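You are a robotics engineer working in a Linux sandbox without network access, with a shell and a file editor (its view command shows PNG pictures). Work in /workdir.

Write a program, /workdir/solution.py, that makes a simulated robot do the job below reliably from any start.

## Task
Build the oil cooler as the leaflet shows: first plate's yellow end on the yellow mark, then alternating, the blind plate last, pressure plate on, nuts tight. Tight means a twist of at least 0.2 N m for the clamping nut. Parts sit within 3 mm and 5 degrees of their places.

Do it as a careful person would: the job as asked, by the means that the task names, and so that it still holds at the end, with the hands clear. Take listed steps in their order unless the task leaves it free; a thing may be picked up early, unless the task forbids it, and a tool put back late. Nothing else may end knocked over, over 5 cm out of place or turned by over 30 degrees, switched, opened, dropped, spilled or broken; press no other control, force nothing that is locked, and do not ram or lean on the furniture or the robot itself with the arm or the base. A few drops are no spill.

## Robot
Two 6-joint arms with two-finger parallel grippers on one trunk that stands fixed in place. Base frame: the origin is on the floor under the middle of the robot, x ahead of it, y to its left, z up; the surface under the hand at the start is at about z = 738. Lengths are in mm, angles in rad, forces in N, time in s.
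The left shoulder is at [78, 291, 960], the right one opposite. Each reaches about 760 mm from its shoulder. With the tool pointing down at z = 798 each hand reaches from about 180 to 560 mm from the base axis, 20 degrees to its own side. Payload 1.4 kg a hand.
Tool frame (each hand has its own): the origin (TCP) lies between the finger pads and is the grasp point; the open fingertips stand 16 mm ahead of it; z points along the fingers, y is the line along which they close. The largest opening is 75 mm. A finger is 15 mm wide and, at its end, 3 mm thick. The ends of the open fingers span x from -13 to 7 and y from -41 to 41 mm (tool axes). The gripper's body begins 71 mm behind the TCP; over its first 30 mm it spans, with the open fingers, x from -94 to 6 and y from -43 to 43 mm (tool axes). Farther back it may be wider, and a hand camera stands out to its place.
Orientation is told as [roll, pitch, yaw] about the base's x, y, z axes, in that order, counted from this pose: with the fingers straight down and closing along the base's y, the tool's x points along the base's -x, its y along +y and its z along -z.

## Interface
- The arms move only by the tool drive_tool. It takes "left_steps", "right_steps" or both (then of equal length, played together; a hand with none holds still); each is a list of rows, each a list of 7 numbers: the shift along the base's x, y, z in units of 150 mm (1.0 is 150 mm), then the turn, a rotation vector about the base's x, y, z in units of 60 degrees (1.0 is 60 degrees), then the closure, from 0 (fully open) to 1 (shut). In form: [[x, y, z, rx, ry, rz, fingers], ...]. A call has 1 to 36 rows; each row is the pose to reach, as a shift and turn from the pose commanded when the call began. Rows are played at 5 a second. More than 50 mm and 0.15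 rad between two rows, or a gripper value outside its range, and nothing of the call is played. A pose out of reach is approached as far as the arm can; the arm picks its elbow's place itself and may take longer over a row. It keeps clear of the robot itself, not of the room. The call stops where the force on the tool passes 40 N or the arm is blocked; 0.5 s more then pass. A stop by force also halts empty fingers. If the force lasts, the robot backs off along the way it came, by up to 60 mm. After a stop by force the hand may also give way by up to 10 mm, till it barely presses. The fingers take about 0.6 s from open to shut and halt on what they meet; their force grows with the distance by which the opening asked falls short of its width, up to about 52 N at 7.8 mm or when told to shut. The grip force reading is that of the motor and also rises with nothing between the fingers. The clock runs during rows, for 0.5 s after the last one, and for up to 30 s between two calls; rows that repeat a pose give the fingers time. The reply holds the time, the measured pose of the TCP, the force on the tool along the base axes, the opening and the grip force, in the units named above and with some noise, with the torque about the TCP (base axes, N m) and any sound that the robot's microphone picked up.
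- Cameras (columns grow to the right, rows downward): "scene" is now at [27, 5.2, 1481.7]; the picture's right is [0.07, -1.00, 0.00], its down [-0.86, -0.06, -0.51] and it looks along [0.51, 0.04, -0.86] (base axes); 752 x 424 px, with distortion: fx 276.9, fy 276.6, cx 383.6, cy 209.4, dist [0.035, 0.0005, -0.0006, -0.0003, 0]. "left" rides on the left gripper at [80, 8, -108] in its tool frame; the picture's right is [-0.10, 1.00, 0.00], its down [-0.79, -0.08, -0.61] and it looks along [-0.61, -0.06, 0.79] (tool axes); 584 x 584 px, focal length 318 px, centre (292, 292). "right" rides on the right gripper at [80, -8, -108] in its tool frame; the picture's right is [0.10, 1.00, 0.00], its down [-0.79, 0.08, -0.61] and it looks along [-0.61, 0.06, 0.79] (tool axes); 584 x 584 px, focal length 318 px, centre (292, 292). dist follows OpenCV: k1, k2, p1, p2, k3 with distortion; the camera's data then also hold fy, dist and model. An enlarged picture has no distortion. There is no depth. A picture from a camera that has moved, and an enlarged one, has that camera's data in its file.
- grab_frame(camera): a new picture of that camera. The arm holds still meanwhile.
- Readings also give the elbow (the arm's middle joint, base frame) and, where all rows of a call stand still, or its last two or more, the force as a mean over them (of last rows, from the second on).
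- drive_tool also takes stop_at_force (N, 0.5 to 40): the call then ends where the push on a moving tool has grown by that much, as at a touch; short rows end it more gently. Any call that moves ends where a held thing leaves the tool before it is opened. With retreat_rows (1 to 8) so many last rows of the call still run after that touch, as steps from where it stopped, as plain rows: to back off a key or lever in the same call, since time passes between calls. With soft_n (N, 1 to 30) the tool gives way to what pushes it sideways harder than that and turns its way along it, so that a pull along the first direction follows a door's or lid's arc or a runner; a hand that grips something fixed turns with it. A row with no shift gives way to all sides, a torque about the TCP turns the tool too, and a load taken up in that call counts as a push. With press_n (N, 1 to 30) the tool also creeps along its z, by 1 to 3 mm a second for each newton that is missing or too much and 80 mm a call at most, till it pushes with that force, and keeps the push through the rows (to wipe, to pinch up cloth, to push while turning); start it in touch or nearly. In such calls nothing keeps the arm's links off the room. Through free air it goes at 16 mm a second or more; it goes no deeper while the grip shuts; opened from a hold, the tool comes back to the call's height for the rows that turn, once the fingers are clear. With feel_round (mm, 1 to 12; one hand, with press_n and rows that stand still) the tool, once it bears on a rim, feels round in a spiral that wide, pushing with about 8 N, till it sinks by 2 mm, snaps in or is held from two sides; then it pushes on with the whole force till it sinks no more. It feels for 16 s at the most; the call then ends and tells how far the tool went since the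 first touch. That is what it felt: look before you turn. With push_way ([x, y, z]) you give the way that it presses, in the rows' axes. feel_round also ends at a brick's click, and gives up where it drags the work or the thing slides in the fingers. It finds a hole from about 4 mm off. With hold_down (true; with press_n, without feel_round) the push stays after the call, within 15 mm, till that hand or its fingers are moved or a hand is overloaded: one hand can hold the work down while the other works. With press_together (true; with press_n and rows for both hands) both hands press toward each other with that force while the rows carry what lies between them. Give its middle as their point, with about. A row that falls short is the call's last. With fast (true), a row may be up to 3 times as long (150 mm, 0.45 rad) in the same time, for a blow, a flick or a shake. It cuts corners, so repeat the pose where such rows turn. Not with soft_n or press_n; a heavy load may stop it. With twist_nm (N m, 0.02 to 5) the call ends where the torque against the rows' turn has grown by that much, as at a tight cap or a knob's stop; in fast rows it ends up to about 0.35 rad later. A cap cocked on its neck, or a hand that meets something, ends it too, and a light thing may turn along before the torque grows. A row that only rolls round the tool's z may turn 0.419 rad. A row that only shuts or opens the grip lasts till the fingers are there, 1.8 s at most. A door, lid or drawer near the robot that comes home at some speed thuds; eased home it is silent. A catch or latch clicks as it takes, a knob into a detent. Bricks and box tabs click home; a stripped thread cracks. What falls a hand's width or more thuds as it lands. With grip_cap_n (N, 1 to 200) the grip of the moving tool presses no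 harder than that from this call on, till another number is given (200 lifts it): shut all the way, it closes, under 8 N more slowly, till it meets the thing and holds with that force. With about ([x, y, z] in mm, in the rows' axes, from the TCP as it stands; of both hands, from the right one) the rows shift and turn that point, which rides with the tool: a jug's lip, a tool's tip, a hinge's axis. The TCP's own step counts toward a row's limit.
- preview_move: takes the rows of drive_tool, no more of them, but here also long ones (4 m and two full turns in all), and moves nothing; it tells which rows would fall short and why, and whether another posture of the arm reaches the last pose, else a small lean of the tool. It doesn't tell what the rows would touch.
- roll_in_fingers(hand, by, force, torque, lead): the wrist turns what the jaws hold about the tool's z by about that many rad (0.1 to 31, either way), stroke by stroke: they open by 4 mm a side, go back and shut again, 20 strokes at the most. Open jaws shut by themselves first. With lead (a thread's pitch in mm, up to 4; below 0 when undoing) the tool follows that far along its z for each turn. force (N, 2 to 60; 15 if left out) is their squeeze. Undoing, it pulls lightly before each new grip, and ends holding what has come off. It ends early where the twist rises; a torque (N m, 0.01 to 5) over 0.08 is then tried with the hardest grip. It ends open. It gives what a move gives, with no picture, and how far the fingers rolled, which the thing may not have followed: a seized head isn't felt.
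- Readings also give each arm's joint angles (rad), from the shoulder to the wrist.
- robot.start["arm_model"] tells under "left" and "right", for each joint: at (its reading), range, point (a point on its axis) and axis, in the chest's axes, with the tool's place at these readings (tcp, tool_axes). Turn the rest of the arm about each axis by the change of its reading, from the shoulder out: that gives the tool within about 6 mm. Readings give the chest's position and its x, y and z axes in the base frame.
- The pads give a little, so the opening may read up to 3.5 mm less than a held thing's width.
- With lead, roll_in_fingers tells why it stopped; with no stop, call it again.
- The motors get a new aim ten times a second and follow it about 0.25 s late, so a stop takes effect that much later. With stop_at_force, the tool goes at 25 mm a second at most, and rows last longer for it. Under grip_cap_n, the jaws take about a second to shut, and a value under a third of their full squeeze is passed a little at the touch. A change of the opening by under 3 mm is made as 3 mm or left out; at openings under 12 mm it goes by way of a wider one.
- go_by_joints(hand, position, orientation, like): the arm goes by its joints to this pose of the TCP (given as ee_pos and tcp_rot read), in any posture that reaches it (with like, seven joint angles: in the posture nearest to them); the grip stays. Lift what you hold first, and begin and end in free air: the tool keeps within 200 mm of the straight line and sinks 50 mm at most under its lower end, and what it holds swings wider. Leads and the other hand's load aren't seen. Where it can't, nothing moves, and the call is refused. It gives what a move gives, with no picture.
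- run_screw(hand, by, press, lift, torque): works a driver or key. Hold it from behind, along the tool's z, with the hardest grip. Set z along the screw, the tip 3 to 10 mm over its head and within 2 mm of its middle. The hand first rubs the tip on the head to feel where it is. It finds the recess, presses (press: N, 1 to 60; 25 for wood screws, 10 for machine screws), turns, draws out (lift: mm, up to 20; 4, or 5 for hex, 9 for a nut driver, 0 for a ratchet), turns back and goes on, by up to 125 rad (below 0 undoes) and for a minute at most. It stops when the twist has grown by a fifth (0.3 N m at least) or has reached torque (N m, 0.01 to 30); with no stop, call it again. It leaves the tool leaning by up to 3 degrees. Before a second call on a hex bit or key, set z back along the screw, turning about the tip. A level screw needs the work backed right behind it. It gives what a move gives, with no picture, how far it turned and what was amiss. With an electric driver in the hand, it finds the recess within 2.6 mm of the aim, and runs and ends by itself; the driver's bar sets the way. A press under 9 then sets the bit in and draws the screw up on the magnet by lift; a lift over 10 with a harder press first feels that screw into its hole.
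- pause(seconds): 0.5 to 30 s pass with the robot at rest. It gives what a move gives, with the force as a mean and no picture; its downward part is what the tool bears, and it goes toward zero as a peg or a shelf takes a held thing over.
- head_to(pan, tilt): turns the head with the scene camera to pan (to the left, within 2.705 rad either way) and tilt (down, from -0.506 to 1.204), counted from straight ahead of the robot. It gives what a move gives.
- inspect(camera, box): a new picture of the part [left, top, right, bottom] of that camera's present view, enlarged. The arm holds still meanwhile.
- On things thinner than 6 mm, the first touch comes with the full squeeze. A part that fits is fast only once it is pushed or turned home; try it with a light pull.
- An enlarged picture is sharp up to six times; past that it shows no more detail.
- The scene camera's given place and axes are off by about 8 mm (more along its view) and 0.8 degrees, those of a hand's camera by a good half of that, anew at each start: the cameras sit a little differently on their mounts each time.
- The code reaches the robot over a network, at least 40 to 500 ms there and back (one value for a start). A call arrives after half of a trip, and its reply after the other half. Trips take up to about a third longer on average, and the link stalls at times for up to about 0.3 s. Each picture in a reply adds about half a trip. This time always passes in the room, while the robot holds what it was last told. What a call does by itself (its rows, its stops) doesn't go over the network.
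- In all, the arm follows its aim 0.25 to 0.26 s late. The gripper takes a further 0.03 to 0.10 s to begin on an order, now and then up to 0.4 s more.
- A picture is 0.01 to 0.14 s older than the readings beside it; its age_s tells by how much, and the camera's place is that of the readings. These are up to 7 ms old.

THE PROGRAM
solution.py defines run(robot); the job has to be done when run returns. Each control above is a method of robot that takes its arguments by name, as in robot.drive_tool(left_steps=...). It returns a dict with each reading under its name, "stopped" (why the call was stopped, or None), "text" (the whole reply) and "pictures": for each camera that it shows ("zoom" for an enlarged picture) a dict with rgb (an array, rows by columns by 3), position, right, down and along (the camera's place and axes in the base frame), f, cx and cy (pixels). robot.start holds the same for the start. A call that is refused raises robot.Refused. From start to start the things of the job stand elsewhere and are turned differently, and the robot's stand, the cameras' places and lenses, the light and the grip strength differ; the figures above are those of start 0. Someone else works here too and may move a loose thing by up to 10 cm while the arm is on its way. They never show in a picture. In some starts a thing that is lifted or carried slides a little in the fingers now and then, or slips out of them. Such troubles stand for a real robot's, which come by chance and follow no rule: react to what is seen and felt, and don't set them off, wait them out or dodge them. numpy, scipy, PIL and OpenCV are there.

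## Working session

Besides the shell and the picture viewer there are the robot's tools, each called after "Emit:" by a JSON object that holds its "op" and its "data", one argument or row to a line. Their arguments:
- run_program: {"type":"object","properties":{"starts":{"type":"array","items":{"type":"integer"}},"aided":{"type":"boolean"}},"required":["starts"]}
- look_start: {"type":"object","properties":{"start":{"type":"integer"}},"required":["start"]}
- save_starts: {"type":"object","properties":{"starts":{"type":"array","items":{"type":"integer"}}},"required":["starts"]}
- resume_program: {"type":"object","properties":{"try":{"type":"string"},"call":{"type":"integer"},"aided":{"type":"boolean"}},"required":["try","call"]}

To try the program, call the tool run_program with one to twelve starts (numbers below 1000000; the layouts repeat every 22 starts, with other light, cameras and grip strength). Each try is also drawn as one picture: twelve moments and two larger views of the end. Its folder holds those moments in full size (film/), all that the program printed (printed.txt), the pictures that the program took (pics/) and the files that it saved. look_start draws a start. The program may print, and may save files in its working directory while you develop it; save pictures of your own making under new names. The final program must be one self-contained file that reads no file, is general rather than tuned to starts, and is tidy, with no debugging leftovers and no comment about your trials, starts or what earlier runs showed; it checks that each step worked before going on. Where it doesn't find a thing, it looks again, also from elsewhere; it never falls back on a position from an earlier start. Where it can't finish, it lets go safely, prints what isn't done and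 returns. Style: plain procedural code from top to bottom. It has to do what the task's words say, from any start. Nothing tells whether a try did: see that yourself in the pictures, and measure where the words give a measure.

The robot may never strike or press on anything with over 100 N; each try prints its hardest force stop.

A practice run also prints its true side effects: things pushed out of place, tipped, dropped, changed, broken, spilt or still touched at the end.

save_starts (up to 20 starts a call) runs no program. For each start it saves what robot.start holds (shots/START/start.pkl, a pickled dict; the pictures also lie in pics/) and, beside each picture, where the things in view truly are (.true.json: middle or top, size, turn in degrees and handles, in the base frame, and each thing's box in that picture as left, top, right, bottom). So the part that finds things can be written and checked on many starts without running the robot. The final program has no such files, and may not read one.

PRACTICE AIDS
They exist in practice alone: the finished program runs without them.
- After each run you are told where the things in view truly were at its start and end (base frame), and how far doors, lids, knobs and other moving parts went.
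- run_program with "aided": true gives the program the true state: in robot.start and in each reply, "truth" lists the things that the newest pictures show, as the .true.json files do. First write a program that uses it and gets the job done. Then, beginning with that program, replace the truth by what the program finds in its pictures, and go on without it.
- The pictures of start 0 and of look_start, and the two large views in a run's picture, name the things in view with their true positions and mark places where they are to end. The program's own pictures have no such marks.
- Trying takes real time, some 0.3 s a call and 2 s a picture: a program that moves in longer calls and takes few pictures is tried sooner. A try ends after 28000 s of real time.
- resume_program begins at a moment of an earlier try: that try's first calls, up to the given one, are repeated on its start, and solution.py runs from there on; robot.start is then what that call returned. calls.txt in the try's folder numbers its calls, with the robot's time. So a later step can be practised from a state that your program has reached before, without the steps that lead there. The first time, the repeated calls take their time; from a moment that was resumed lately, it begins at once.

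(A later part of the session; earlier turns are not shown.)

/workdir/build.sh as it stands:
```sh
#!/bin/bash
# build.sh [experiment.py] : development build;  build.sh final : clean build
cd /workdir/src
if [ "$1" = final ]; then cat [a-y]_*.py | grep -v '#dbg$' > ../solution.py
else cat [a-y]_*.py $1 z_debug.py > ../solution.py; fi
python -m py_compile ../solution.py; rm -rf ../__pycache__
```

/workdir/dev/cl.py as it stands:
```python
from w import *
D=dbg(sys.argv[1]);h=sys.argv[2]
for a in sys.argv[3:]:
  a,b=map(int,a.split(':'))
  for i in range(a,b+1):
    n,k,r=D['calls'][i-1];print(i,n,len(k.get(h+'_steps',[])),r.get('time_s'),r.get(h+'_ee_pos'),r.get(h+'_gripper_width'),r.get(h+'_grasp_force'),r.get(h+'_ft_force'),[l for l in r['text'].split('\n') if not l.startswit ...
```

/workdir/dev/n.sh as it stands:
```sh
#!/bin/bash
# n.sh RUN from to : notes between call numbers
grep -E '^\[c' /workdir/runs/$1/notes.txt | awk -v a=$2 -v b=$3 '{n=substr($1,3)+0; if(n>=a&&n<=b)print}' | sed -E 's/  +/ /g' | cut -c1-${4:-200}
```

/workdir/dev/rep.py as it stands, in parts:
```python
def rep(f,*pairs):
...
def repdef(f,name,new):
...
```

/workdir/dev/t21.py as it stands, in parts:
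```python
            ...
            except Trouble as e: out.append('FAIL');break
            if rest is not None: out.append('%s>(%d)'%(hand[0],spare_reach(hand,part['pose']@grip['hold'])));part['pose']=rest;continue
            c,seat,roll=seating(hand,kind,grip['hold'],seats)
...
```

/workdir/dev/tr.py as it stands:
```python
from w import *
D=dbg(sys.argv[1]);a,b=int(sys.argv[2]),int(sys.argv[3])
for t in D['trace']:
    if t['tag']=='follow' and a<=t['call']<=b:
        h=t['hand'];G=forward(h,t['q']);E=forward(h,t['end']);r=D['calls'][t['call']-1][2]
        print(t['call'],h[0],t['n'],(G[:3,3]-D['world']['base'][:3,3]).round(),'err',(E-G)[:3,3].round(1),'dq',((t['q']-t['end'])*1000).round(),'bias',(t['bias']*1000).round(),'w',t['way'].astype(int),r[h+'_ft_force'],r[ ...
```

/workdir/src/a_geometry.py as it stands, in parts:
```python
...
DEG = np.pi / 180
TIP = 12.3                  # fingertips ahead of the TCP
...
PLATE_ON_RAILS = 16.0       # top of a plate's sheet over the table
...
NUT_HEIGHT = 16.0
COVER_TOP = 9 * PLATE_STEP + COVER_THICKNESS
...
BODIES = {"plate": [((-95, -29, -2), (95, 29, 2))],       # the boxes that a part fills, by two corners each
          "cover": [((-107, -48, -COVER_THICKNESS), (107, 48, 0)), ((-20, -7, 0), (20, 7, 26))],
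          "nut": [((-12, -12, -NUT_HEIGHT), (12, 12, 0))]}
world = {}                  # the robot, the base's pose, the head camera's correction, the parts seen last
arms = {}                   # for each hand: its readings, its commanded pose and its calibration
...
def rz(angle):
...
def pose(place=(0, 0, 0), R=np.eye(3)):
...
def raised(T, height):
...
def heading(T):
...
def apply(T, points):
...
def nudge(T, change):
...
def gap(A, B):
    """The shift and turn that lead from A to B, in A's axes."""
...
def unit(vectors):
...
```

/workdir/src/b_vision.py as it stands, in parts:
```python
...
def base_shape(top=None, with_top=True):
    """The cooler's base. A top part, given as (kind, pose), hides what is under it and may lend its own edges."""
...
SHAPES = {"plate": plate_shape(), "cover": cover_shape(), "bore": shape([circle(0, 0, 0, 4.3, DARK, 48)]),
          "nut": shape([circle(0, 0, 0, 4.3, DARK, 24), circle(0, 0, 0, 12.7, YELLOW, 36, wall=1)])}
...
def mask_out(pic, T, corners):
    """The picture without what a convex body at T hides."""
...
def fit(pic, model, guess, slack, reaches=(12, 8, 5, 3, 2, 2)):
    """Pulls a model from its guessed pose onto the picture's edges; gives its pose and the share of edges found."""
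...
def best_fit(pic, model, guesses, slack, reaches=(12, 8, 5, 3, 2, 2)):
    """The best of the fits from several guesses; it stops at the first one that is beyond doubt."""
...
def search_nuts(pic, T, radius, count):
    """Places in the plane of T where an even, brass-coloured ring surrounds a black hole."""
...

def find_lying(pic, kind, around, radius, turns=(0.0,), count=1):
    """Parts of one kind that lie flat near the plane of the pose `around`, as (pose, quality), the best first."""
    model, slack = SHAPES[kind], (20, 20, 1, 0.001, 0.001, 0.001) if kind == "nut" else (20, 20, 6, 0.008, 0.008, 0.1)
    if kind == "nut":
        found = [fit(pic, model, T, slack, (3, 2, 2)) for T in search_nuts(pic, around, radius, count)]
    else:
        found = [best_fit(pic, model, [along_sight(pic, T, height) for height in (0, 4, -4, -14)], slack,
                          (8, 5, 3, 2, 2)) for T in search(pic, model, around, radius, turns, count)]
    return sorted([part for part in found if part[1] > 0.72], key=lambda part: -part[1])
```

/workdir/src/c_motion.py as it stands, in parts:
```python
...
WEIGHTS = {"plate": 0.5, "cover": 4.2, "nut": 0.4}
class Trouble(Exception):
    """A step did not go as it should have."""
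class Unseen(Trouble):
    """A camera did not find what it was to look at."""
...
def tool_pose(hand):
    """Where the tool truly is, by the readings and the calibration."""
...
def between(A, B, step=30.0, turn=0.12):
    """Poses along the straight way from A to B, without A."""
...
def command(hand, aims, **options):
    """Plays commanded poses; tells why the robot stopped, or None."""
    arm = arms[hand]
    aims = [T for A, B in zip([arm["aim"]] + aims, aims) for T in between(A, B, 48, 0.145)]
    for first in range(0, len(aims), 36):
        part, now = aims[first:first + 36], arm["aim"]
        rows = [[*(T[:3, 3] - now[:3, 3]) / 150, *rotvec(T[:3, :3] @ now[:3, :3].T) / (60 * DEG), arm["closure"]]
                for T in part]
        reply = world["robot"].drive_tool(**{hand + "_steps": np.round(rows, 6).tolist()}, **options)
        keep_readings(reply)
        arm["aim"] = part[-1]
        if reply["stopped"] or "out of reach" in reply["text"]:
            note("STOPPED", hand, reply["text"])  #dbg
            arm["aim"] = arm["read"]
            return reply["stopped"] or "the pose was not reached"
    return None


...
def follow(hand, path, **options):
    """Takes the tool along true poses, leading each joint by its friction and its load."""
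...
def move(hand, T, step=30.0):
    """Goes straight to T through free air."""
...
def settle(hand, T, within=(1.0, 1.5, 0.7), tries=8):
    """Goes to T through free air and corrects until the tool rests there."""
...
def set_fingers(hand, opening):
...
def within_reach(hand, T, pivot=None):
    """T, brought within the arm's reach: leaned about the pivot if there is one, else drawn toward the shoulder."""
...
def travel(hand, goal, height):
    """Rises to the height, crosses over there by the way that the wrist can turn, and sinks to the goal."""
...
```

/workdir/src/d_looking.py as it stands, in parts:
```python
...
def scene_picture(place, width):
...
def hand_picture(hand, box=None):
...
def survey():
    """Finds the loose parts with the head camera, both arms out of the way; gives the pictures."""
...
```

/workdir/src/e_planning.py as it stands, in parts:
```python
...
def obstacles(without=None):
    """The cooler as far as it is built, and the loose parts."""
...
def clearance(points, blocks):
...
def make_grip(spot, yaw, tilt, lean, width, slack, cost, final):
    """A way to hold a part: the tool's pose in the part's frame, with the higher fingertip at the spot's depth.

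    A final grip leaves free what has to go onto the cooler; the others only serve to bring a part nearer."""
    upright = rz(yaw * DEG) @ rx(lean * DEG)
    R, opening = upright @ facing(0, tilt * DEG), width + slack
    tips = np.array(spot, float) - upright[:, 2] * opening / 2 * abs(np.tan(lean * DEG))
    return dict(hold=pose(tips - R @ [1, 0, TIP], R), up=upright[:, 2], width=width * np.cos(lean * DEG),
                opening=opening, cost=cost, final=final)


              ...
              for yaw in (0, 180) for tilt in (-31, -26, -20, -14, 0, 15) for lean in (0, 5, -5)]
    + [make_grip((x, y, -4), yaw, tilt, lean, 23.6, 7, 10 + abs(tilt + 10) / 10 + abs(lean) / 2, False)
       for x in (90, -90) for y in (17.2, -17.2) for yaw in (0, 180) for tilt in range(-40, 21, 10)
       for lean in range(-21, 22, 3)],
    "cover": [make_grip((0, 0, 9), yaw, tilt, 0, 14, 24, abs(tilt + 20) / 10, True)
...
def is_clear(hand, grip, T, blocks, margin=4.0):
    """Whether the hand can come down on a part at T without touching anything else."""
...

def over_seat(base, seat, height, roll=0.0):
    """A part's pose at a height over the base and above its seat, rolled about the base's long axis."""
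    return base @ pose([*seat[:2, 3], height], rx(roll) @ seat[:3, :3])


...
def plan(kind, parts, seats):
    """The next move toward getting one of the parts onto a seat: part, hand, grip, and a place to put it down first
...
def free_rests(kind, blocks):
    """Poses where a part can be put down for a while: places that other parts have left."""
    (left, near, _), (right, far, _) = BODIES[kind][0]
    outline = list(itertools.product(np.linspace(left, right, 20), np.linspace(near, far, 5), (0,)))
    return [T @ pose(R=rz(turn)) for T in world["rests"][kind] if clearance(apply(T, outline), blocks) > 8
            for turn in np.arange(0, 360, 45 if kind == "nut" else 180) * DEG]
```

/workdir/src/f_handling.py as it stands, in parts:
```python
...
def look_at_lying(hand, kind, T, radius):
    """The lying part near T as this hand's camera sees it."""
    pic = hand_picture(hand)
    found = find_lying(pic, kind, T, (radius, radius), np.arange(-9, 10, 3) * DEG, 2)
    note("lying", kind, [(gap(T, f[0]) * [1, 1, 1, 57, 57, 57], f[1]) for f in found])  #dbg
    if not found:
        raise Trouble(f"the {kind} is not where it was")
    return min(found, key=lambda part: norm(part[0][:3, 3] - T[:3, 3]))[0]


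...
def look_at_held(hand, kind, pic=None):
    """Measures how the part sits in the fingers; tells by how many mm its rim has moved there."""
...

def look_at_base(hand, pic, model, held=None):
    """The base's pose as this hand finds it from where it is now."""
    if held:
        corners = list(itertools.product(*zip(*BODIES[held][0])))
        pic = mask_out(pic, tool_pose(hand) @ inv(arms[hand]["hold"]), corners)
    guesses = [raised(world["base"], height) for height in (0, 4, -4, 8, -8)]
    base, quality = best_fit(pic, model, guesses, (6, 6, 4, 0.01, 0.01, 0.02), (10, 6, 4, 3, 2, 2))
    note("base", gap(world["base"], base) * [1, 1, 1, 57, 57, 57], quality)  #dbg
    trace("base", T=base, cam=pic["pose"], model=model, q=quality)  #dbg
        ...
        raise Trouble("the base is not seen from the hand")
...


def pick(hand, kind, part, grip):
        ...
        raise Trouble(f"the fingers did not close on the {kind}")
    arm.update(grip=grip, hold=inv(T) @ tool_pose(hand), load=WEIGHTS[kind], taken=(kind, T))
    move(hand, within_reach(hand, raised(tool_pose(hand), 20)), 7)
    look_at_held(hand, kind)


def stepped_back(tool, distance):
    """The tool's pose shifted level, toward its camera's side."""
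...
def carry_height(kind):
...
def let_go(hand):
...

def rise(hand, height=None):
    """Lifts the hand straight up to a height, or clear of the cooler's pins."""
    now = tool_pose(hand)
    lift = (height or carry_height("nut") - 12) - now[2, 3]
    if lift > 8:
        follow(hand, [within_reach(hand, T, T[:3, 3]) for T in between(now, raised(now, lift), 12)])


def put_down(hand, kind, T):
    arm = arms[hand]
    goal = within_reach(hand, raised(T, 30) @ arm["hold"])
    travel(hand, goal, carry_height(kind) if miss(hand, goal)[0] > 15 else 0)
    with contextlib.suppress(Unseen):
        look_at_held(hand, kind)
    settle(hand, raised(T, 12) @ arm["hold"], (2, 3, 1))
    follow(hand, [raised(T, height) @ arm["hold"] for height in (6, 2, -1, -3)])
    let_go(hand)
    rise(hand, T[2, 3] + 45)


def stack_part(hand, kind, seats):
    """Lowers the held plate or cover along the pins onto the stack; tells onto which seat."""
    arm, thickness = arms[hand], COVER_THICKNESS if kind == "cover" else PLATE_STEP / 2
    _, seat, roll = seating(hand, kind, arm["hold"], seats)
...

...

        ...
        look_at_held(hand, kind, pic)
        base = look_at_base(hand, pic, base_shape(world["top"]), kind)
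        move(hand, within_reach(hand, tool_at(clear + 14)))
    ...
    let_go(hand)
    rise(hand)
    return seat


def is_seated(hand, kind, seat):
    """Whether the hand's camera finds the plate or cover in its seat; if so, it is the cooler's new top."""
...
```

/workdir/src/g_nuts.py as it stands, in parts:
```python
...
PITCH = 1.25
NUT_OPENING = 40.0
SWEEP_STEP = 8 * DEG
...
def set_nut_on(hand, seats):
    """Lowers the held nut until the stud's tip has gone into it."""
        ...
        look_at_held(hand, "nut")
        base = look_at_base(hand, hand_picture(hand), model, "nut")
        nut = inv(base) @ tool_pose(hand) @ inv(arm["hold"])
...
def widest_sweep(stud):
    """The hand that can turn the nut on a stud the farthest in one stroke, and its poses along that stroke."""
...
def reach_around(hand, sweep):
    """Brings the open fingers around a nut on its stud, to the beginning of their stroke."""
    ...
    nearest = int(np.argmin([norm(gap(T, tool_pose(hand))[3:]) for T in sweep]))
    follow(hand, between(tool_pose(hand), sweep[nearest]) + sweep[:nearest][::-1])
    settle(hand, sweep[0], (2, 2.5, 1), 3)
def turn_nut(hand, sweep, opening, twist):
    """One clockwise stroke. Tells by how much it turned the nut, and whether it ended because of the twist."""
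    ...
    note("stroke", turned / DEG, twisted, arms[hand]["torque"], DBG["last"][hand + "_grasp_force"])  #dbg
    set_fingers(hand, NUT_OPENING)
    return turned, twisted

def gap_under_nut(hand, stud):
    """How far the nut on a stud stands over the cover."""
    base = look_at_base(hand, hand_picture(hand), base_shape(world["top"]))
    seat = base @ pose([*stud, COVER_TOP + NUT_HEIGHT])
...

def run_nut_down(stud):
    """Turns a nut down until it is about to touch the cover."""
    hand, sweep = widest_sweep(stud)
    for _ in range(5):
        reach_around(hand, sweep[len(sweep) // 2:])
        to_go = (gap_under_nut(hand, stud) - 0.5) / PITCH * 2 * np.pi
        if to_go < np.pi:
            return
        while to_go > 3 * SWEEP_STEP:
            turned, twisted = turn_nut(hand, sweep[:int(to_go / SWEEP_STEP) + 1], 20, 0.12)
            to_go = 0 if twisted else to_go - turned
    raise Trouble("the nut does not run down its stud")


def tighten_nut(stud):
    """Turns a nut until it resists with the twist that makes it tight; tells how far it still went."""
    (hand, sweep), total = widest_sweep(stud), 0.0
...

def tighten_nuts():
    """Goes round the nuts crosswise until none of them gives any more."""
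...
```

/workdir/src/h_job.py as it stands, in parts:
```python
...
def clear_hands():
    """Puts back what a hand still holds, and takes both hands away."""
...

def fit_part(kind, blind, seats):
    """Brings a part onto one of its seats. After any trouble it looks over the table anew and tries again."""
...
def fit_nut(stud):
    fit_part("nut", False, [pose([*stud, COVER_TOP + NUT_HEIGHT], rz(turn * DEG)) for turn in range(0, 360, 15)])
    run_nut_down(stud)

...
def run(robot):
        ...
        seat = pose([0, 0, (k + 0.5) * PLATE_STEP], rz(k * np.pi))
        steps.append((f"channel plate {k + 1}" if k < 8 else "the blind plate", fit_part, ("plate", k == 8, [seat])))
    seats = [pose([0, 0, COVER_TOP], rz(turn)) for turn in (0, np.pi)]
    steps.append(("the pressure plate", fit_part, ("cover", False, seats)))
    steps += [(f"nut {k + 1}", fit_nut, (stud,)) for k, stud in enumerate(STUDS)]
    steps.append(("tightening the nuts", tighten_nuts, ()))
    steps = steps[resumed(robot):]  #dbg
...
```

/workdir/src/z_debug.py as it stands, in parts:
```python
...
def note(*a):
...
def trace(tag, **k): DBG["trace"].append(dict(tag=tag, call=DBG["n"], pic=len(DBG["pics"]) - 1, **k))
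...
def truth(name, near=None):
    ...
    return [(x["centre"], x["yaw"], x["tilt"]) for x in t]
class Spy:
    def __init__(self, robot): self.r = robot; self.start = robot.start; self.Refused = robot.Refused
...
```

```bash
cd /workdir/dev && python cl.py 021_start1 left 483:492 507:512 | cut -c1-260; python cl.py 021_start2 left 414:415 425:426 438:439| cut -c1-260;  python tr.py 021_start1 483 500 | cut -c1-200
```

```text
483 drive_tool 21 650.0 [502.6, 73.2, 863.6] 24.6 34.2 [-7.8, 3.2, -0.1] []
484 drive_tool 2 652.1 [502.6, 72.4, 864.0] 39.8 0.1 [-0.2, -0.7, -0.7] []
485 drive_tool 21 656.9 [498.5, 68.5, 864.4] 39.8 0.0 [3.5, -1.6, 0.3] []
486 drive_tool 2 658.7 [497.4, 68.9, 864.0] 24.5 34.2 [0.4, 0.3, -0.6] []
487 drive_tool 21 663.9 [502.7, 72.3, 863.5] 24.5 34.3 [-6.4, 1.8, -0.1] []
488 drive_tool 2 665.5 [502.3, 71.6, 863.7] 39.5 0.1 [-0.5, -0.4, -0.7] []
489 drive_tool 21 670.4 [496.9, 68.4, 864.9] 39.5 0.0 [-4.5, 3.5, -1.5] []
490 drive_tool 2 672.1 [497.0, 68.4, 865.1] 24.9 35.7 [-1.7, 0.8, -0.6] []
491 drive_tool 21 677.8 [502.7, 72.9, 864.1] 24.9 34.8 [-6.0, 2.2, 0.1] []
492 drive_tool 2 679.4 [502.8, 72.2, 864.7] 39.9 0.0 [0.2, -0.2, 0.0] []
507 drive_tool 21 733.5 [502.8, 73.4, 863.8] 24.8 34.2 [-4.6, 1.7, 0.6] []
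508 drive_tool 2 735.1 [502.7, 72.8, 864.1] 39.8 0.1 [0.2, 0.1, -0.6] []
509 drive_tool 21 739.9 [497.7, 67.3, 864.4] 39.8 0.1 [2.8, -1.7, 0.5] []
510 drive_tool 2 741.7 [496.6, 67.7, 864.3] 24.6 34.1 [-4.8, 2.2, 0.2] []
511 drive_tool 21 742.8 [497.2, 69.9, 864.2] 24.6 34.5 [-4.0, 1.8, -1.7] ['stopped in row 3 (left hand): the torque grew by the amount asked; the commanded pose is now the measured one']
512 drive_tool 2 744.0 [497.2, 69.8, 864.3] 39.6 0.0 [-0.8, 0.7, 0.1] []
414 drive_tool 2 667.1 [491.1, 151.5, 866.5] 24.7 38.2 [-4.0, 1.3, -0.8] []
415 drive_tool 29 668.4 [490.5, 150.3, 866.8] 24.7 38.6 [-0.2, 0.3, -0.9] ['stopped in row 3 (left hand): the torque grew by the amount asked; the commanded pose is now the measured one']
425 drive_tool 2 699.4 [491.3, 150.1, 867.1] 24.5 39.4 [-0.6, -0.1, 0.4] []
426 drive_tool 28 701.0 [490.3, 149.4, 867.4] 24.5 39.6 [0.0, -0.1, 0.0] ['stopped in row 4 (left hand): the torque grew by the amount asked; the commanded pose is now the measured one']
438 drive_tool 2 734.4 [490.5, 149.7, 866.6] 25.0 39.2 [3.6, -1.3, -1.0] []
439 drive_tool 28 738.0 [489.4, 151.2, 866.2] 25.0 39.7 [-1.1, -0.4, 0.0] ['stopped in row 11 (left hand): the torque grew by the amount asked; the commanded pose is now the measured one']
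483 l 21 [-34.  56.  65.] err [-0.4  0.6 -0.6] dq [ 0. -2.  1. -3. -1. -0.] bias [ 0.  0. -7.  5.  1.  1.] w [-1  1 -1  1 -1 -1] [-7.8, 3.2, -0.1] [-0.01, -0.19, 0.03]
485 l 21 [-37.  51.  65.] err [ 1.5 -0.1  0.4] dq [ 1. -5. 10. -2. -0.  2.] bias [ 0.  0. -7.  5.  1.  1.] w [ 1  1 -1  1  1  1] [3.5, -1.6, 0.3] [0.02, 0.08, -0.03]
487 l 21 [-34.  56.  65.] err [-0.3 -0.3 -0.7] dq [-1. -1. -1.  0. -1.  3.] bias [ 0.  0. -7.  5.  1.  1.] w [-1  1 -1  1 -1 -1] [-6.4, 1.8, -0.1] [0.15, -0.11, 0.03]
489 l 21 [-37.  51.  65.] err [-0.1 -0.2  0.9] dq [ -1.   8. -11.   8.  -2.  -2.] bias [ 0.  0. -7.  5.  1.  1.] w [ 1  1 -1  1  1  1] [-4.5, 3.5, -1.5] [-0.04, -0.03, -0.04]
491 l 21 [-34.  56.  65.] err [-0.3  0.3 -0.1] dq [ 0. -1.  2. -2.  0. -3.] bias [ 0.  0. -7.  5.  1.  1.] w [-1  1 -1  1 -1 -1] [-6.0, 2.2, 0.1] [-0.01, -0.06, 0.04]
493 l 21 [-37.  51.  65.] err [ 0.4 -0.3  1. ] dq [-0.  6. -8.  8.  0.  3.] bias [ 0.  0. -7.  5.  1.  1.] w [ 1  1 -1  1  1  1] [0.5, -1.2, 1.2] [0.02, 0.02, 0.01]
495 l 21 [-34.  56.  65.] err [-0.   0.5 -0.4] dq [ 2. -1.  1. -1.  2. -4.] bias [ 0.  0. -7.  5.  1.  1.] w [-1  1 -1  1 -1 -1] [-3.4, 0.0, -0.4] [0.14, 0.14, 0.07]
497 l 21 [-37.  51.  65.] err [ 0.4 -1.9 -0.4] dq [-3. -8. 13. -5. -1. -3.] bias [ 0.  0. -7.  5.  1.  1.] w [ 1  1 -1  1  1  1] [-1.3, -0.2, 0.1] [-0.05, 0.03, -0.04]
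499 l 21 [-34.  56.  65.] err [ 0.1  1.4 -2.1] dq [ 0. -5.  1. -1. -6. -2.] bias [ 0.  0. -7.  5.  1.  1.] w [-1  1 -1  1 -1 -1] [-6.1, 2.3, -0.1] [-0.02, -0.21, 0.02]
```

```bash
cd /workdir/dev && cat > ed.py <<'E'
from rep import *
rep('e_planning.py','''    + [make_grip((x, y, -4), yaw, tilt, lean, 23.6, 7, 10 + abs(tilt + 10) / 10 + abs(lean) / 2, False)
       for x in (90, -90) for y in (17.2, -17.2) for yaw in (0, 180) for tilt in range(-40, 21, 10)
       for lean in range(-21, 22, 3)],''','''    + [make_grip((end * (90.5 - tilt / 10), y, -6), 90 + 90 * end, tilt, lean, 23.6, 7,
                 10 + abs(tilt + 10) / 10 + lean ** 2 / 20, False)
       for end in (1, -1) for y in (17.2, -17.2) for tilt in range(-40, 1, 10) for lean in range(-22, 23, 2)],''',
'''    return dict(hold=pose(tips - R @ [1, 0, TIP], R), up=upright[:, 2], width=width * np.cos(lean * DEG),
                opening=opening, cost=cost, final=final)''','''    tips += upright[:, 2] * max(0, opening / 2 * abs(np.sin(lean * DEG)) - tips[2] - PLATE_ON_RAILS + 1)
    return dict(hold=pose(tips - R @ [1, 0, TIP], R), up=upright[:, 2], width=width * np.cos(lean * DEG),
                opening=opening, cost=cost, final=final)''',
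'''    (left, near, _), (right, far, _) = BODIES[kind][0]
    outline = list(itertools.product(np.linspace(left, right, 20), np.linspace(near, far, 5), (0,)))
    return [T @ pose(R=rz(turn)) for T in world["rests"][kind] if clearance(apply(T, outline), blocks) > 8
''','''    return [T @ pose(R=rz(turn)) for T in world["rests"][kind] if has_room(kind, T, blocks)
''',
'''def over_seat(''','''def has_room(kind, T, blocks):
    (left, near, bottom), (right, far, _) = BODIES[kind][0]
    underside = list(itertools.product(np.linspace(left, right, 20), np.linspace(near, far, 5), (bottom,)))
    return clearance(apply(T, underside), blocks) > 8


def over_seat(''')
rep('c_motion.py','''    aims = [T for A, B in zip([arm["aim"]] + aims, aims) for T in between(A, B, 48, 0.145)]''',
'''    pace = 2 if options.get("fast") else 1
    aims = [T for A, B in zip([arm["aim"]] + aims, aims) for T in between(A, B, 48, 0.148 * pace)]''')
repdef('f_handling.py','rise','''
def rise(hand, height=None):
    """Draws the fingers out upward and lifts the hand to a height, or clear of the cooler's pins."""
    now = tool_pose(hand)
    lift = (height or carry_height("nut") - 12) - now[2, 3]
    if lift > 8:
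        out = pose(min(lift, 24) * unit([0, 0, 1] - now[2, 1] * now[:3, 1])) @ now
        path = between(now, out, 8) + between(out, raised(out, max(0, lift - 24)), 15)
        follow(hand, [within_reach(hand, T, T[:3, 3]) for T in path])
''')
repdef('f_handling.py','put_down','''
def put_down(hand, kind, T):
    """Carries the held part to T, close over the table if that way is free, and leaves it there."""
    arm, blocks = arms[hand], obstacles()
    now, over = tool_pose(hand) @ inv(arm["hold"]), raised(T, 30)
    free = norm(gap(now, over)[3:]) < 1 and all(
        has_room(kind, at, blocks) and is_clear(hand, arm["grip"], at, blocks, 8) for at in between(now, over, 15))
    travel(hand, within_reach(hand, over @ arm["hold"]), 0 if free else carry_height(kind))
    with contextlib.suppress(Unseen):
        look_at_held(hand, kind)
    settle(hand, raised(T, 14) @ arm["hold"], (3, 4, 1))
    follow(hand, [raised(T, height) @ arm["hold"] for height in (8, 4, 1, -2)])
    let_go(hand)
    rise(hand, T[2, 3] + 45)
''')
repdef('f_handling.py','look_at_base','''
def look_at_base(pic, model):
    """The base's pose as a camera finds it from where it is now."""
    for hand, arm in arms.items():
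        if arm["grip"]:
            corners = list(itertools.product(*zip(*BODIES[arm["taken"][0]][0])))
            pic = mask_out(pic, tool_pose(hand) @ inv(arm["hold"]), corners)
    guesses = [raised(world["base"], height) for height in (0, 4, -4, 8, -8)]
    base, quality = best_fit(pic, model, guesses, (6, 6, 4, 0.01, 0.01, 0.02), (10, 6, 4, 3, 2, 2))
    note("base", gap(world["base"], base) * [1, 1, 1, 57, 57, 57], quality)  #dbg
    trace("base", T=base, cam=pic["pose"], model=model, q=quality)  #dbg
    if quality < 0.3 + 0.03 * norm(gap(world["base"], base)[:3]):
        raise Unseen("the base is not seen in its place")
    return base
''')
repdef('f_handling.py','is_seated','''
def is_seated(pic, kind, seat):
    """Whether the picture shows the plate or cover in its seat; if so, it is the cooler's new top."""
    base = look_at_base(pic, base_shape((kind, seat), False))
    (T, quality), (_, turned) = [fit(pic, SHAPES[kind], base @ seat @ pose(R=rz(turn)), (5, 5, 5, 0.05, 0.05, 0.05),
                                     (8, 5, 3, 2, 2)) for turn in (0, np.pi)]
    off = gap(base @ seat, T)
    note("SEATED?", off * [1, 1, 1, 57, 57, 57], quality, turned, truth("plate", base[:3, 3] + [0, 0, 70]))  #dbg
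    trace("seated", kind=kind, T=T, cam=pic["pose"], q=quality)  #dbg
    seated = (quality > max(0.6, turned if kind == "plate" else 0)
              and norm(off[:2]) < 3 and abs(off[2]) < 2.5 and norm(off[3:]) < 3 * DEG)
    if seated:
        world["top"] = kind, nudge(seat, off * [1, 1, 0, 0, 0, 1]) if kind == "plate" else seat
    return seated
''')
rep('f_handling.py','look_at_base(hand, pic, base_shape(world["top"]), kind)','look_at_base(pic, base_shape(world["top"]))',
'''    rise(hand)
    return seat
''','''    rise(hand)
    move(hand, within_reach(hand, raised(stepped_back(tool_pose(hand), 70), 20)))
    if not is_seated(hand_picture(hand), kind, seat):
        raise Trouble(f"the {kind} is not in its seat")
''','''onto the stack; tells onto which seat."""''','''onto the stack."""''',
'''    arm.update(grip=grip, hold=inv(T) @ tool_pose(hand), load=WEIGHTS[kind], taken=(kind, T))
''','''    arm.update(grip=grip, hold=inv(T) @ tool_pose(hand), load=WEIGHTS[kind], taken=(kind, T))
    world["parts"][kind] = [other for other in world["parts"][kind] if other is not part]
''',
'''(radius, radius), np.arange(-9, 10, 3) * DEG, 2)''','''(radius, radius), np.arange(-9, 10, 3) * DEG, 2, 0.6)''')
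rep('b_vision.py','turns=(0.0,), count=1):','turns, count, least=0.7):','if part[1] > 0.72]','if part[1] > least]')
rep('g_nuts.py','look_at_base(hand, hand_picture(hand), model, "nut")','look_at_base(hand_picture(hand), model)',
'look_at_base(hand, hand_picture(hand), base_shape(world["top"]))','look_at_base(hand_picture(hand), base_shape(world["top"]))',
'''    follow(hand, between(tool_pose(hand), sweep[nearest]) + sweep[:nearest][::-1])''',
'''    follow(hand, sweep[:max(1, nearest):2][::-1], fast=True)''')
repdef('g_nuts.py','run_nut_down','''
def run_nut_down(stud):
    """Turns a nut down until it is about to touch the cover."""
    (hand, sweep), gaps = widest_sweep(stud), [np.inf] * 4
    while not gaps[-1] > gaps[-4] - 0.5:
        reach_around(hand, sweep[len(sweep) // 2:])
        gaps.append(gap_under_nut(hand, stud))
        to_go = (gaps[-1] - 0.7) / PITCH * 2 * np.pi
        if to_go < np.pi:
            return
        while to_go > 3 * SWEEP_STEP:
            turned, twisted = turn_nut(hand, sweep[:int(to_go / SWEEP_STEP) + 1], 20, 0.25)
            to_go = 0 if twisted else to_go - turned
    if gaps[-1] > 2.5:
        raise Trouble("the nut does not run down its stud")
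''')
rep('g_nuts.py','''    set_fingers(hand, NUT_OPENING)
    return turned, twisted''','''    if twisted and not opening: probe(hand)  #dbg
    set_fingers(hand, NUT_OPENING)
    return turned, twisted''')
rep('z_debug.py','class Spy:','''def probe(hand):
    T = tool_pose(hand); c = pose(apply(T, [1, 0, TIP])); G = c @ pose(R=rz(-4 * DEG)) @ inv(c) @ T
    follow(hand, [G] * 3); note("PROBE", (heading(T) - heading(tool_pose(hand))) / DEG, arms[hand]["torque"], truth("nut", T[:3, 3]))
class Spy:''')
repdef('h_job.py','fit_part','''
def persist(step, *arguments):
    """Does a step. After any trouble it frees the hands, looks over the table anew and tries again."""
    for attempt in range(10):
        try:
            return step(*arguments, attempt)
        except Trouble as trouble:
            print(f"Looking again: {trouble}.")
            note("TROUBLE", trouble, truth(""))  #dbg
            clear_hands()
            survey()
    raise Trouble("the step failed ten times")


def take(kind, blind, seats):
    """Gets a part into a hand that can bring it onto one of the seats, and tells which hand."""
    for _ in range(3):
        part, hand, grip, rest = plan(kind, [part for part in world["parts"][kind] if part["blind"] == blind], seats)
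        note("PLAN", kind, seats[0][:3, 3], part["pose"], hand, grip["hold"], rest if rest is not None else "")  #dbg
        pick(hand, kind, part, grip)
        if rest is None:
            return hand
        put_down(hand, kind, rest)
        world["parts"][kind].append(dict(part, pose=rest))
    raise Trouble(f"the {kind} did not come within reach")


def fit_plate(kind, blind, seats, attempt):
    if attempt:
        pic = scene_picture(world["base"][:3, 3] + [0, 0, 20], 380)
        if any(is_seated(pic, kind, seat) for seat in seats):
            return
    stack_part(take(kind, blind, seats), kind, seats)
''')
repdef('h_job.py','fit_nut','''
def fit_nut(stud, attempt):
    seats = [pose([*stud, COVER_TOP + NUT_HEIGHT], rz(turn * DEG)) for turn in range(0, 360, 15)]
    over_stud = raised(world["base"] @ seats[0], 5)
    if not (attempt and search_nuts(scene_picture(over_stud[:3, 3], 380), over_stud, (0, 0), 1)):
        set_nut_on(take("nut", False, seats), seats)
    run_nut_down(stud)
''')
rep('h_job.py','''"the blind plate", fit_part, ("plate", k == 8, [seat])))''','''"the blind plate", persist, (fit_plate, "plate", k == 8, [seat])))''',
'''fit_part, ("cover", False, seats)''','''persist, (fit_plate, "cover", False, seats)''','fit_nut, (stud,))','persist, (fit_nut, stud))','tighten_nuts, ())','persist, (tighten_nuts,))')
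rep('g_nuts.py','def tighten_nuts():','def tighten_nuts(attempt):')
E
python ed.py && sed -i "s/out.append('%s>(%d)'%(hand\[0\],spare_reach(hand,part\['pose'\]@grip\['hold'\])))/out.append('%s>(%d,%s%d,%d)'%(hand[0],spare_reach(hand,part['pose']@grip['hold']),'em'[int(grip['width']>40)],round(np.arccos(grip['up'][2])\/DEG),norm(gap(part['pose'],rest)[3:])\/DEG))/" t21.py && python t21.py | sed -E 's/ t-?[0-9]+//g; s/ s[0-9]+\|//g'
```

```text
0 [488.  65.] L L L R r-7 L R l5 r-2 R l5 l>(16,e10,0) L l>(13,e8,2) L L L R R L [28, 16, 27, 21] 2
1 [532.  21.] L r-4 L r-4 R r-7 R r-7 L l5 R l5 r-6 r>(14,e8,0) R r-7 l>(10,e18,0) L r-4 r>(13,e10,3) R r-7 L L R R L [25, 13, 20, 14] 2
2 [522.  99.] L L L r>(128,m0,180) L L l5 r>(21,m5,180) L l>(8,e10,0) L r>(8,e18,180) L l>(6,e6,7) L L L R R L [27, 13, 20, 20] 4
4 [519.  19.] L r-1 L r-4 R r-3 L r-1 R r-3 R l5 r-6 r>(13,e8,0) R r-3 l>(14,e12,0) L r-4 r>(13,e4,1) R r-3 R L R R L [27, 15, 21, 16] 3
5 [535.  24.] L r-3 L r-3 L r-3 R r-8 R l5 r-5 R r-8 l>(9,e10,0) L r-3 r>(10,e16,0) R r-8 l>(8,e16,2) L r-3 L L R R L [25, 11, 18, 14] 2
7 [554.   1.] L r-8 L r-8 L r-8 R r-8 R r-8 r>(14,m5,0) R r-8 l>(10,e8,0) L r-8 r>(4,e20,0) R r-8 FAIL L r-1 L R R L [19, 11, 19, 12] 3
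11 [498. -13.] R R L R L L r-7 r>(19,e8,0) R l>(12,e8,0) L r-7 r>(8,e6,9) R R L R R L [28, 17, 28, 16] 3
13 [488.  74.] L L L R r-8 L R r-4 l>(11,e8,0) L r>(19,e6,0) R r-8 l>(14,e8,0) L L L R R L [28, 16, 27, 23] 3
14 [514.  93.] L L L L l5 r-8 L l5 r>(25,m0,180) L l>(17,e8,0) L r>(18,e6,2) L l>(7,e12,10) L L L R R L [27, 15, 24, 18] 3
15 [497.  60.] L L L R r-3 L R r-7 R l5 l>(14,e6,0) L l>(24,e2,9) L L L R R L [28, 16, 25, 19] 2
16 [ 499. -178.] R R R R R R l5 l>(33,m0,0) R l>(18,e6,0) R r>(8,e10,2) R R R R R L [28, 28, 28, 21] 3
19 [536. 112.] L r-1 L r-1 L r-1 L r-2 L r-7 r>(60,m0,0) L r-7 r>(18,m5,0) L r-1 l>(11,e16,0) L r-2 l>(7,e22,1) L r-1 L r-1 L R R L [28, 14, 23, 16] 3
```

```bash
cd /workdir && ./build.sh
```

```text
(no output)
```

Emit:
{"op": "run_program", "data": {
  "starts": [7,2],
  "aided": true
}}

```text
start 7: the program ran to its end; ended at 1302 s after 779 calls; force stops 0; side effects: none; picture: runs/024_start7/film.png
truly, at the start (base frame, mm): channel plate middle [370.0, 253.0, 747.0], turned -87.0 degrees; channel plate middle [458.0, 258.0, 747.0], turned -87.0 degrees; channel plate middle [546.0, 263.0, 747.0], turned -87.0 degrees; channel plate middle [634.0, 268.0, 747.0], turned -87.0 degrees; channel plate middle [420.0, -246.0, 747.0], turned -86.0 degrees; channel plate middle [507.0, -239.0, 747.0], turned -86.0 degrees; channel plate middle [595.0, -233.0, 747.0], turned -86.0 degrees; channel plate middle [683.0, -226.0, 747.0], turned -86.0 degrees; blind plate middle [658.0, 39.0, 747.0], turned -96.0 degrees; pressure plate middle [405.0, 13.0, 748.0], turned -85.0 degrees; clamping nut middle [343.0, 383.0, 739.0], turned -111.0 degrees; clamping nut middle [511.0, 400.0, 739.0], turned -83.0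 degrees; clamping nut middle [410.0, -378.0, 739.0], turned -118.0 degrees; clamping nut middle [465.0, -396.0, 739.0], turned -114.0 degrees; plate rest middle [502.0, 261.0, 738.0], turned -87.0 degrees; plate rest middle [551.0, -236.0, 738.0], turned -86.0 degrees
truly, at the end (base frame, mm): channel plate middle [537.0, 3.0, 801.0], turned -87.0 degrees; channel plate middle [536.0, 3.0, 789.0], turned 93.0 degrees; channel plate middle [536.0, 3.0, 793.0], turned -87.0 degrees; channel plate middle [537.0, 3.0, 809.0], turned -87.0 degrees; channel plate middle [537.0, 3.0, 797.0], turned 93.0 degrees; channel plate middle [537.0, 3.0, 785.0], turned -87.0 degrees; channel plate middle [537.0, 3.0, 805.0], turned 93.0 degrees; channel plate middle [537.0, 3.0, 813.0], turned 93.0 degrees; blind plate middle [658.0, 39.0, 747.0], turned -96.0 degrees; pressure plate middle [405.0, 13.0, 748.0], turned -85.0 degrees; clamping nut middle [343.0, 383.0, 739.0], turned -111.0 degrees; clamping nut middle [511.0, 400.0, 739.0], turned -83.0 degrees; clamping nut middle [410.0, -378.0, 739.0], turned -118.0 degrees; clamping nut middle [465.0, -396.0, 739.0], turned -114.0 degrees; retaining cap middle [418.0, -630.0, 739.0], turned -87.0 degrees; distance tube middle [507.0, -479.0, 813.0], turned -87.0 degrees
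Looking again: the fingers did not close on the plate.
Looking again: the fingers did not close on the plate.
Looking again: the fingers did not get down beside the plate.
Looking again: the fingers did not close on the plate.
Looking again: the fingers did not close on the plate.
Looking again: the fingers did not get down beside the plate.
Looking again: the fingers did not close on the plate.
Looking again: the fingers did not get down beside the plate.
Looking again: the fingers did not get down beside the plate.
Looking again: the fingers did not get down beside the plate.
Looking again: the fingers did not get down beside the plate.
Looking again: the fingers did not close on the plate.
Looking again: the fingers did not get down beside the plate.
Looking again: the fingers did not get down beside the plate.
Looking again: no plate was found that a hand can get at.
Looking again: no plate was found that a hand can get at.
Looking again: no plate was found that a hand can get at.
Looking again: no plate was found that a hand can get at.
Looking again: no plate was found that a hand can get at.
Looking again: no plate was found that a hand can get at.
Looking again: no plate was found that a hand can get at.
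Looking again: no plate was found that a hand can get at.
Looking again: no plate was found that a hand can get at.
Looking again: no plate was found that a hand can get at.
Stopped: the step failed ten times. Not done: the blind plate, the pressure plate, nut 1, nut 2, nut 3, nut 4, tightening the nuts.

start 2: the program ran to its end; ended at 851 s after 586 calls; force stops 0; side effects: none; picture: runs/024_start2/film.png
truly, at the start (base frame, mm): channel plate middle [374.0, 324.0, 760.0], turned -88.0 degrees; channel plate middle [462.0, 327.0, 760.0], turned -88.0 degrees; channel plate middle [550.0, 330.0, 760.0], turned -88.0 degrees; channel plate middle [638.0, 332.0, 760.0], turned -88.0 degrees; channel plate middle [393.0, -157.0, 760.0], turned -80.0 degrees; channel plate middle [480.0, -141.0, 760.0], turned -80.0 degrees; channel plate middle [566.0, -125.0, 760.0], turned -80.0 degrees; channel plate middle [653.0, -109.0, 760.0], turned -80.0 degrees; blind plate middle [647.0, 119.0, 760.0], turned -80.0 degrees; pressure plate middle [376.0, 81.0, 761.0], turned -85.0 degrees; clamping nut middle [433.0, 477.0, 752.0], turned 38.0 degrees; clamping nut middle [494.0, 499.0, 752.0], turned -89.0 degrees; clamping nut middle [414.0, -295.0, 752.0], turned -110.0 degrees; clamping nut middle [525.0, -319.0, 752.0], turned -86.0 degrees; distance tube middle [518.0, -377.0, 826.0], turned -85.0 degrees; drive shaft middle [523.0, -435.0, 831.0], turned -85.0 degrees
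truly, at the end (base frame, mm): channel plate middle [532.0, 105.0, 806.0], turned -85.0 degrees; channel plate middle [533.0, 104.0, 802.0], turned 95.0 degrees; channel plate middle [531.0, 106.0, 798.0], turned -85.0 degrees; channel plate middle [532.0, 106.0, 822.0], turned -85.0 degrees; channel plate middle [532.0, 106.0, 810.0], turned 95.0 degrees; channel plate middle [532.0, 105.0, 814.0], turned -85.0 degrees; channel plate middle [531.0, 105.0, 818.0], turned 95.0 degrees; channel plate middle [695.0, -75.0, 760.0], turned -62.0 degrees; blind plate middle [647.0, 119.0, 760.0], turned -80.0 degrees; pressure plate middle [376.0, 81.0, 761.0], turned -85.0 degrees; clamping nut middle [433.0, 477.0, 752.0], turned 38.0 degrees; clamping nut middle [494.0, 499.0, 752.0], turned -89.0 degrees; clamping nut middle [414.0, -295.0, 752.0], turned -110.0 degrees; clamping nut middle [525.0, -319.0, 752.0], turned -86.0 degrees; retaining cap middle [435.0, -532.0, 752.0], turned -85.0 degrees; bronze bush middle [440.0, -662.0, 759.0], turned -85.0 degrees
Looking again: the plate is not seen in the fingers.
Looking again: the fingers did not close on the plate.
Looking again: the fingers did not get down beside the plate.
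Looking again: the fingers did not get down beside the plate.
Looking again: the fingers did not get down beside the plate.
Looking again: the fingers did not get down beside the plate.
Looking again: the fingers did not get down beside the plate.
Looking again: no plate was found that a hand can get at.
Looking again: no plate was found that a hand can get at.
Looking again: no plate was found that a hand can get at.
Looking again: no plate was found that a hand can get at.
Looking again: no plate was found that a hand can get at.
Stopped: the step failed ten times. Not done: channel plate 8, the blind plate, the pressure plate, nut 1, nut 2, nut 3, nut 4, tightening the nuts.
```

```bash
cd /workdir/dev && for r in 024_start7 024_start2; do echo == $r; ./n.sh $r 0 999 210 | awk '/PLAN/{p=($0~/(left|right) \[ ?-?[89][0-9]\./)} p' | grep -E 'PLAN|down|shut|held|TROUBLE' | sed -E 's/\(\(\(.*//; s/PLAN plate \[[^]]*\]/PLAN/' | head -42 | cut -c1-150; done
```

```text
== 024_start7
[c206 p65 265s] PLAN [635.01 261.17 750.87 -0.06 0.02 92.58] left [ 92.65 18.61 4.04 171.88 9.9 -1.41] [546.92 257.16 751.15 -0.09 0.05 92.53]
[c215 p67 273s] down [2.55 0.03 0.71] 10.50
[c216 p67 274s] shut 0.00 23.37
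[c216 p67 274s] TROUBLE the fingers did not close on the plate 
[c224 p71 289s] PLAN [635.3 259.64 751.13 -0.06 0.03 80.23] left [ -89.5 18.87 3.46 -170. 0. -180. ] [546.92 257.16 751.15 -0.09 0.05 92.53]
[c233 p73 297s] down [3.7 5.13 0.71] 16.90
[c237 p73 299s] down [3.08 1.22 0.75] 16.90
[c243 p73 303s] down [1.96 2.01 0.38] 16.90
[c244 p73 304s] shut 0.00 23.24
[c244 p73 304s] TROUBLE the fingers did not close on the plate 
[c252 p77 320s] PLAN [629.71 259.7 751.14 -0.02 -0.01 98.51] left [ 92.65 18.32 4.62 173.91 9.94 -1.06] [546.92 257.16 751.15 -0.09 0.05 92.53]
[c261 p79 327s] down [3.36 1.82 0.68] 16.11
[c266 p79 331s] down [2.05 3.21 0.44] 16.11
[c273 p79 335s] down [4.6 4.02 0.82] 16.11
[c280 p79 340s] down [1.73 4.91 0.45] 16.11
[c281 p79 341s] TROUBLE the fingers did not get down beside the plate 
[c289 p83 355s] PLAN [621.07 258.92 751.33 -0.05 0.03 94.28] left [ 92.65 18.32 4.62 173.91 9.94 -1.06] [546.92 257.16 751.15 -0.09 0.05 92.53]
[c296 p85 360s] down [2.84 0.01 0.48] 18.00
[c297 p85 361s] shut 0.00 23.47
[c297 p85 361s] TROUBLE the fingers did not close on the plate 
[c305 p89 376s] PLAN [626.69 263.4 751.09 -0.07 0.05 87.61] left [ 89.5 18.61 4.05 172. 0. -0. ] [546.92 257.16 751.15 -0.09 0.05 92.53]
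[c316 p91 384s] down [3.31 0.44 0.72] 14.00
[c321 p91 387s] down [2.81 2.94 0.5 ] 14.00
[c322 p91 388s] shut 0.00 23.37
[c322 p91 388s] TROUBLE the fingers did not close on the plate 
[c330 p95 403s] PLAN [628.59 268.3 751.07 -0.02 0.02 80.67] left [ -89.5 18.61 4.05 -172. 0. 180. ] [546.92 257.16 751.15 -0.09 0.05 92.53]
[c339 p97 410s] down [4.49 6.46 0.92] 15.59
[c343 p97 414s] down [5.51 4.38 1.15] 15.59
[c349 p97 417s] down [6.61 6.88 1.14] 15.59
[c356 p97 421s] down [4.43 5.76 1.07] 15.59
[c357 p97 422s] TROUBLE the fingers did not get down beside the plate 
[c365 p101 436s] PLAN [626.55 266.87 751.13 -0.05 0.05 86.45] left [ 89.5 18.61 4.05 172. 0. -0. ] [546.92 257.16 751.15 -0.09 0.05 92.53]
[c375 p103 444s] down [1.52 0.06 0.35] 13.23
[c376 p103 445s] shut 0.00 23.37
[c376 p103 445s] TROUBLE the fingers did not close on the plate 
[c384 p107 459s] PLAN [630.4 267.72 751.17 -0.04 0.03 80.68] left [ -89.5 18.61 4.05 -172. 0. 180. ] [546.92 257.16 751.15 -0.09 0.05 92.53]
[c393 p109 466s] down [3.76 7.24 0.89] 13.81
[c398 p109 470s] down [3.91 7.56 0.91] 13.81
[c404 p109 474s] down [5.21 8.26 0.87] 13.81
[c409 p109 478s] down [3.59 7.46 0.96] 13.81
[c410 p109 478s] TROUBLE the fingers did not get down beside the plate 
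[c418 p113 492s] PLAN [628.87 264.62 751.27 -0.06 0.04 84.5 ] left [ -89.5 18.61 4.05 -172. 0. 180. ] [546.92 257.16 751.15 -0.09 0.05 92.53]
== 024_start2
[c209 p69 263s] PLAN [629.01 339.99 764.33 -0.05 0.08 92.83] left [ -89.5 18.61 4.05 -172. 0. 180. ] [541.42 335.84 764.08 -0.09 0.05 92.82]
[c216 p71 270s] down [2.97 1.35 0.57] 6.49
[c217 p71 271s] shut 22.30 23.37
[c219 p72 273s] held plate [ 0.07 -0.4 -0.05 -0.11 -0.03 -0.02] 0.00 22.30
[c219 p72 273s] TROUBLE the plate is not seen in the fingers 
[c222 p73 276s] held plate [ 0.11 -0.66 0.3 -0.18 -0.07 -0.12] 0.00 22.30
[c234 p77 296s] PLAN [628.28 338.93 764.22 -0.05 0.04 94.65] left [ 92.65 18.87 3.44 169.85 9.85 -1.75] [541.42 335.84 764.08 -0.09 0.05 92.82]
[c244 p79 303s] down [2.31 3.08 0.45] 9.45
[c249 p79 306s] down [2.37 0.74 0.68] 9.45
[c250 p79 307s] shut 0.00 23.24
[c250 p79 307s] TROUBLE the fingers did not close on the plate 
[c298 p94 363s] PLAN [ 652.35 -100.72 765.23 0.01 -0.06 101.64] right [ -92.65 19.6 1.39 -161.74 9.51 -176.88] [ 393.82 -153.28 765.92 -0.05 -0.02 -78
[c307 p96 371s] down [2.88 3.76 0.76] 5.07
[c313 p96 374s] down [4.51 6.26 1.11] 5.07
[c319 p96 378s] down [3.99 6.56 0.99] 5.07
[c324 p96 381s] down [4.36 5.86 0.9 ] 5.07
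[c325 p96 381s] TROUBLE the fingers did not get down beside the plate 
[c333 p100 395s] PLAN [ 642.46 -103.32 765.16 0.03 -0. 109.6 ] right [ -89.5 19.61 1.4 -162. 0. -180. ] [ 393.82 -153.28 765.92 -0.05 -0.02 -78.46]
[c341 p102 402s] down [4.64 7.96 0.87] 6.68
[c345 p102 405s] down [4.41 4.37 1.1 ] 6.68
[c351 p102 409s] down [3.39 3.26 0.98] 6.68
[c357 p102 412s] down [3.43 5.56 0.74] 6.68
[c358 p102 413s] TROUBLE the fingers did not get down beside the plate 
[c366 p106 426s] PLAN [ 633.58 -110.81 765.22 0.06 -0.02 120.68] right [ 89.5 20. 1.7 160. 0. -0. ] [ 393.82 -153.28 765.92 -0.05 -0.02 -78.46]
[c381 p108 437s] down [ 6.43 15.26 1.32] 34.38
[c393 p108 445s] down [ 4.17 14.63 1.09] 34.38
[c405 p108 453s] down [ 2.51 14.49 0.55] 34.38
[c417 p108 461s] down [ 0.4 14.07 0.37] 34.38
[c418 p108 462s] TROUBLE the fingers did not get down beside the plate 
[c426 p112 476s] PLAN [ 632.74 -107.77 765.42 0.06 -0.01 120.92] right [ 89.5 20. 1.7 160. 0. -0. ] [ 393.82 -153.28 765.92 -0.05 -0.02 -78.46]
[c448 p114 493s] down [ 6.87 15.21 1.76] 19.38
[c460 p114 501s] down [ 4.94 14.78 1.31] 19.38
[c472 p114 513s] down [ 3.67 14.34 0.88] 19.38
[c484 p114 523s] down [ 2.59 14.23 0.71] 19.38
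[c485 p114 524s] TROUBLE the fingers did not get down beside the plate 
[c493 p118 540s] PLAN [655.76 -92.62 765.23 0.07 -0.01 120.06] right [ 89.5 20.41 1.96 158. 0. -0. ] [ 393.82 -153.28 765.92 -0.05 -0.02 -78.46]
[c515 p120 565s] down [ 2.2 14.35 0.56] -5.87
[c527 p120 577s] down [ 1.36 14.47 0.34] -5.87
[c539 p120 586s] down [ 2.27 14.16 0.07] -5.87
[c551 p120 596s] down [ 1.62 14.51 0.83] -5.87
[c552 p120 596s] TROUBLE the fingers did not get down beside the plate 
[c560 p124 611s] TROUBLE no plate was found that a hand can get at 
```

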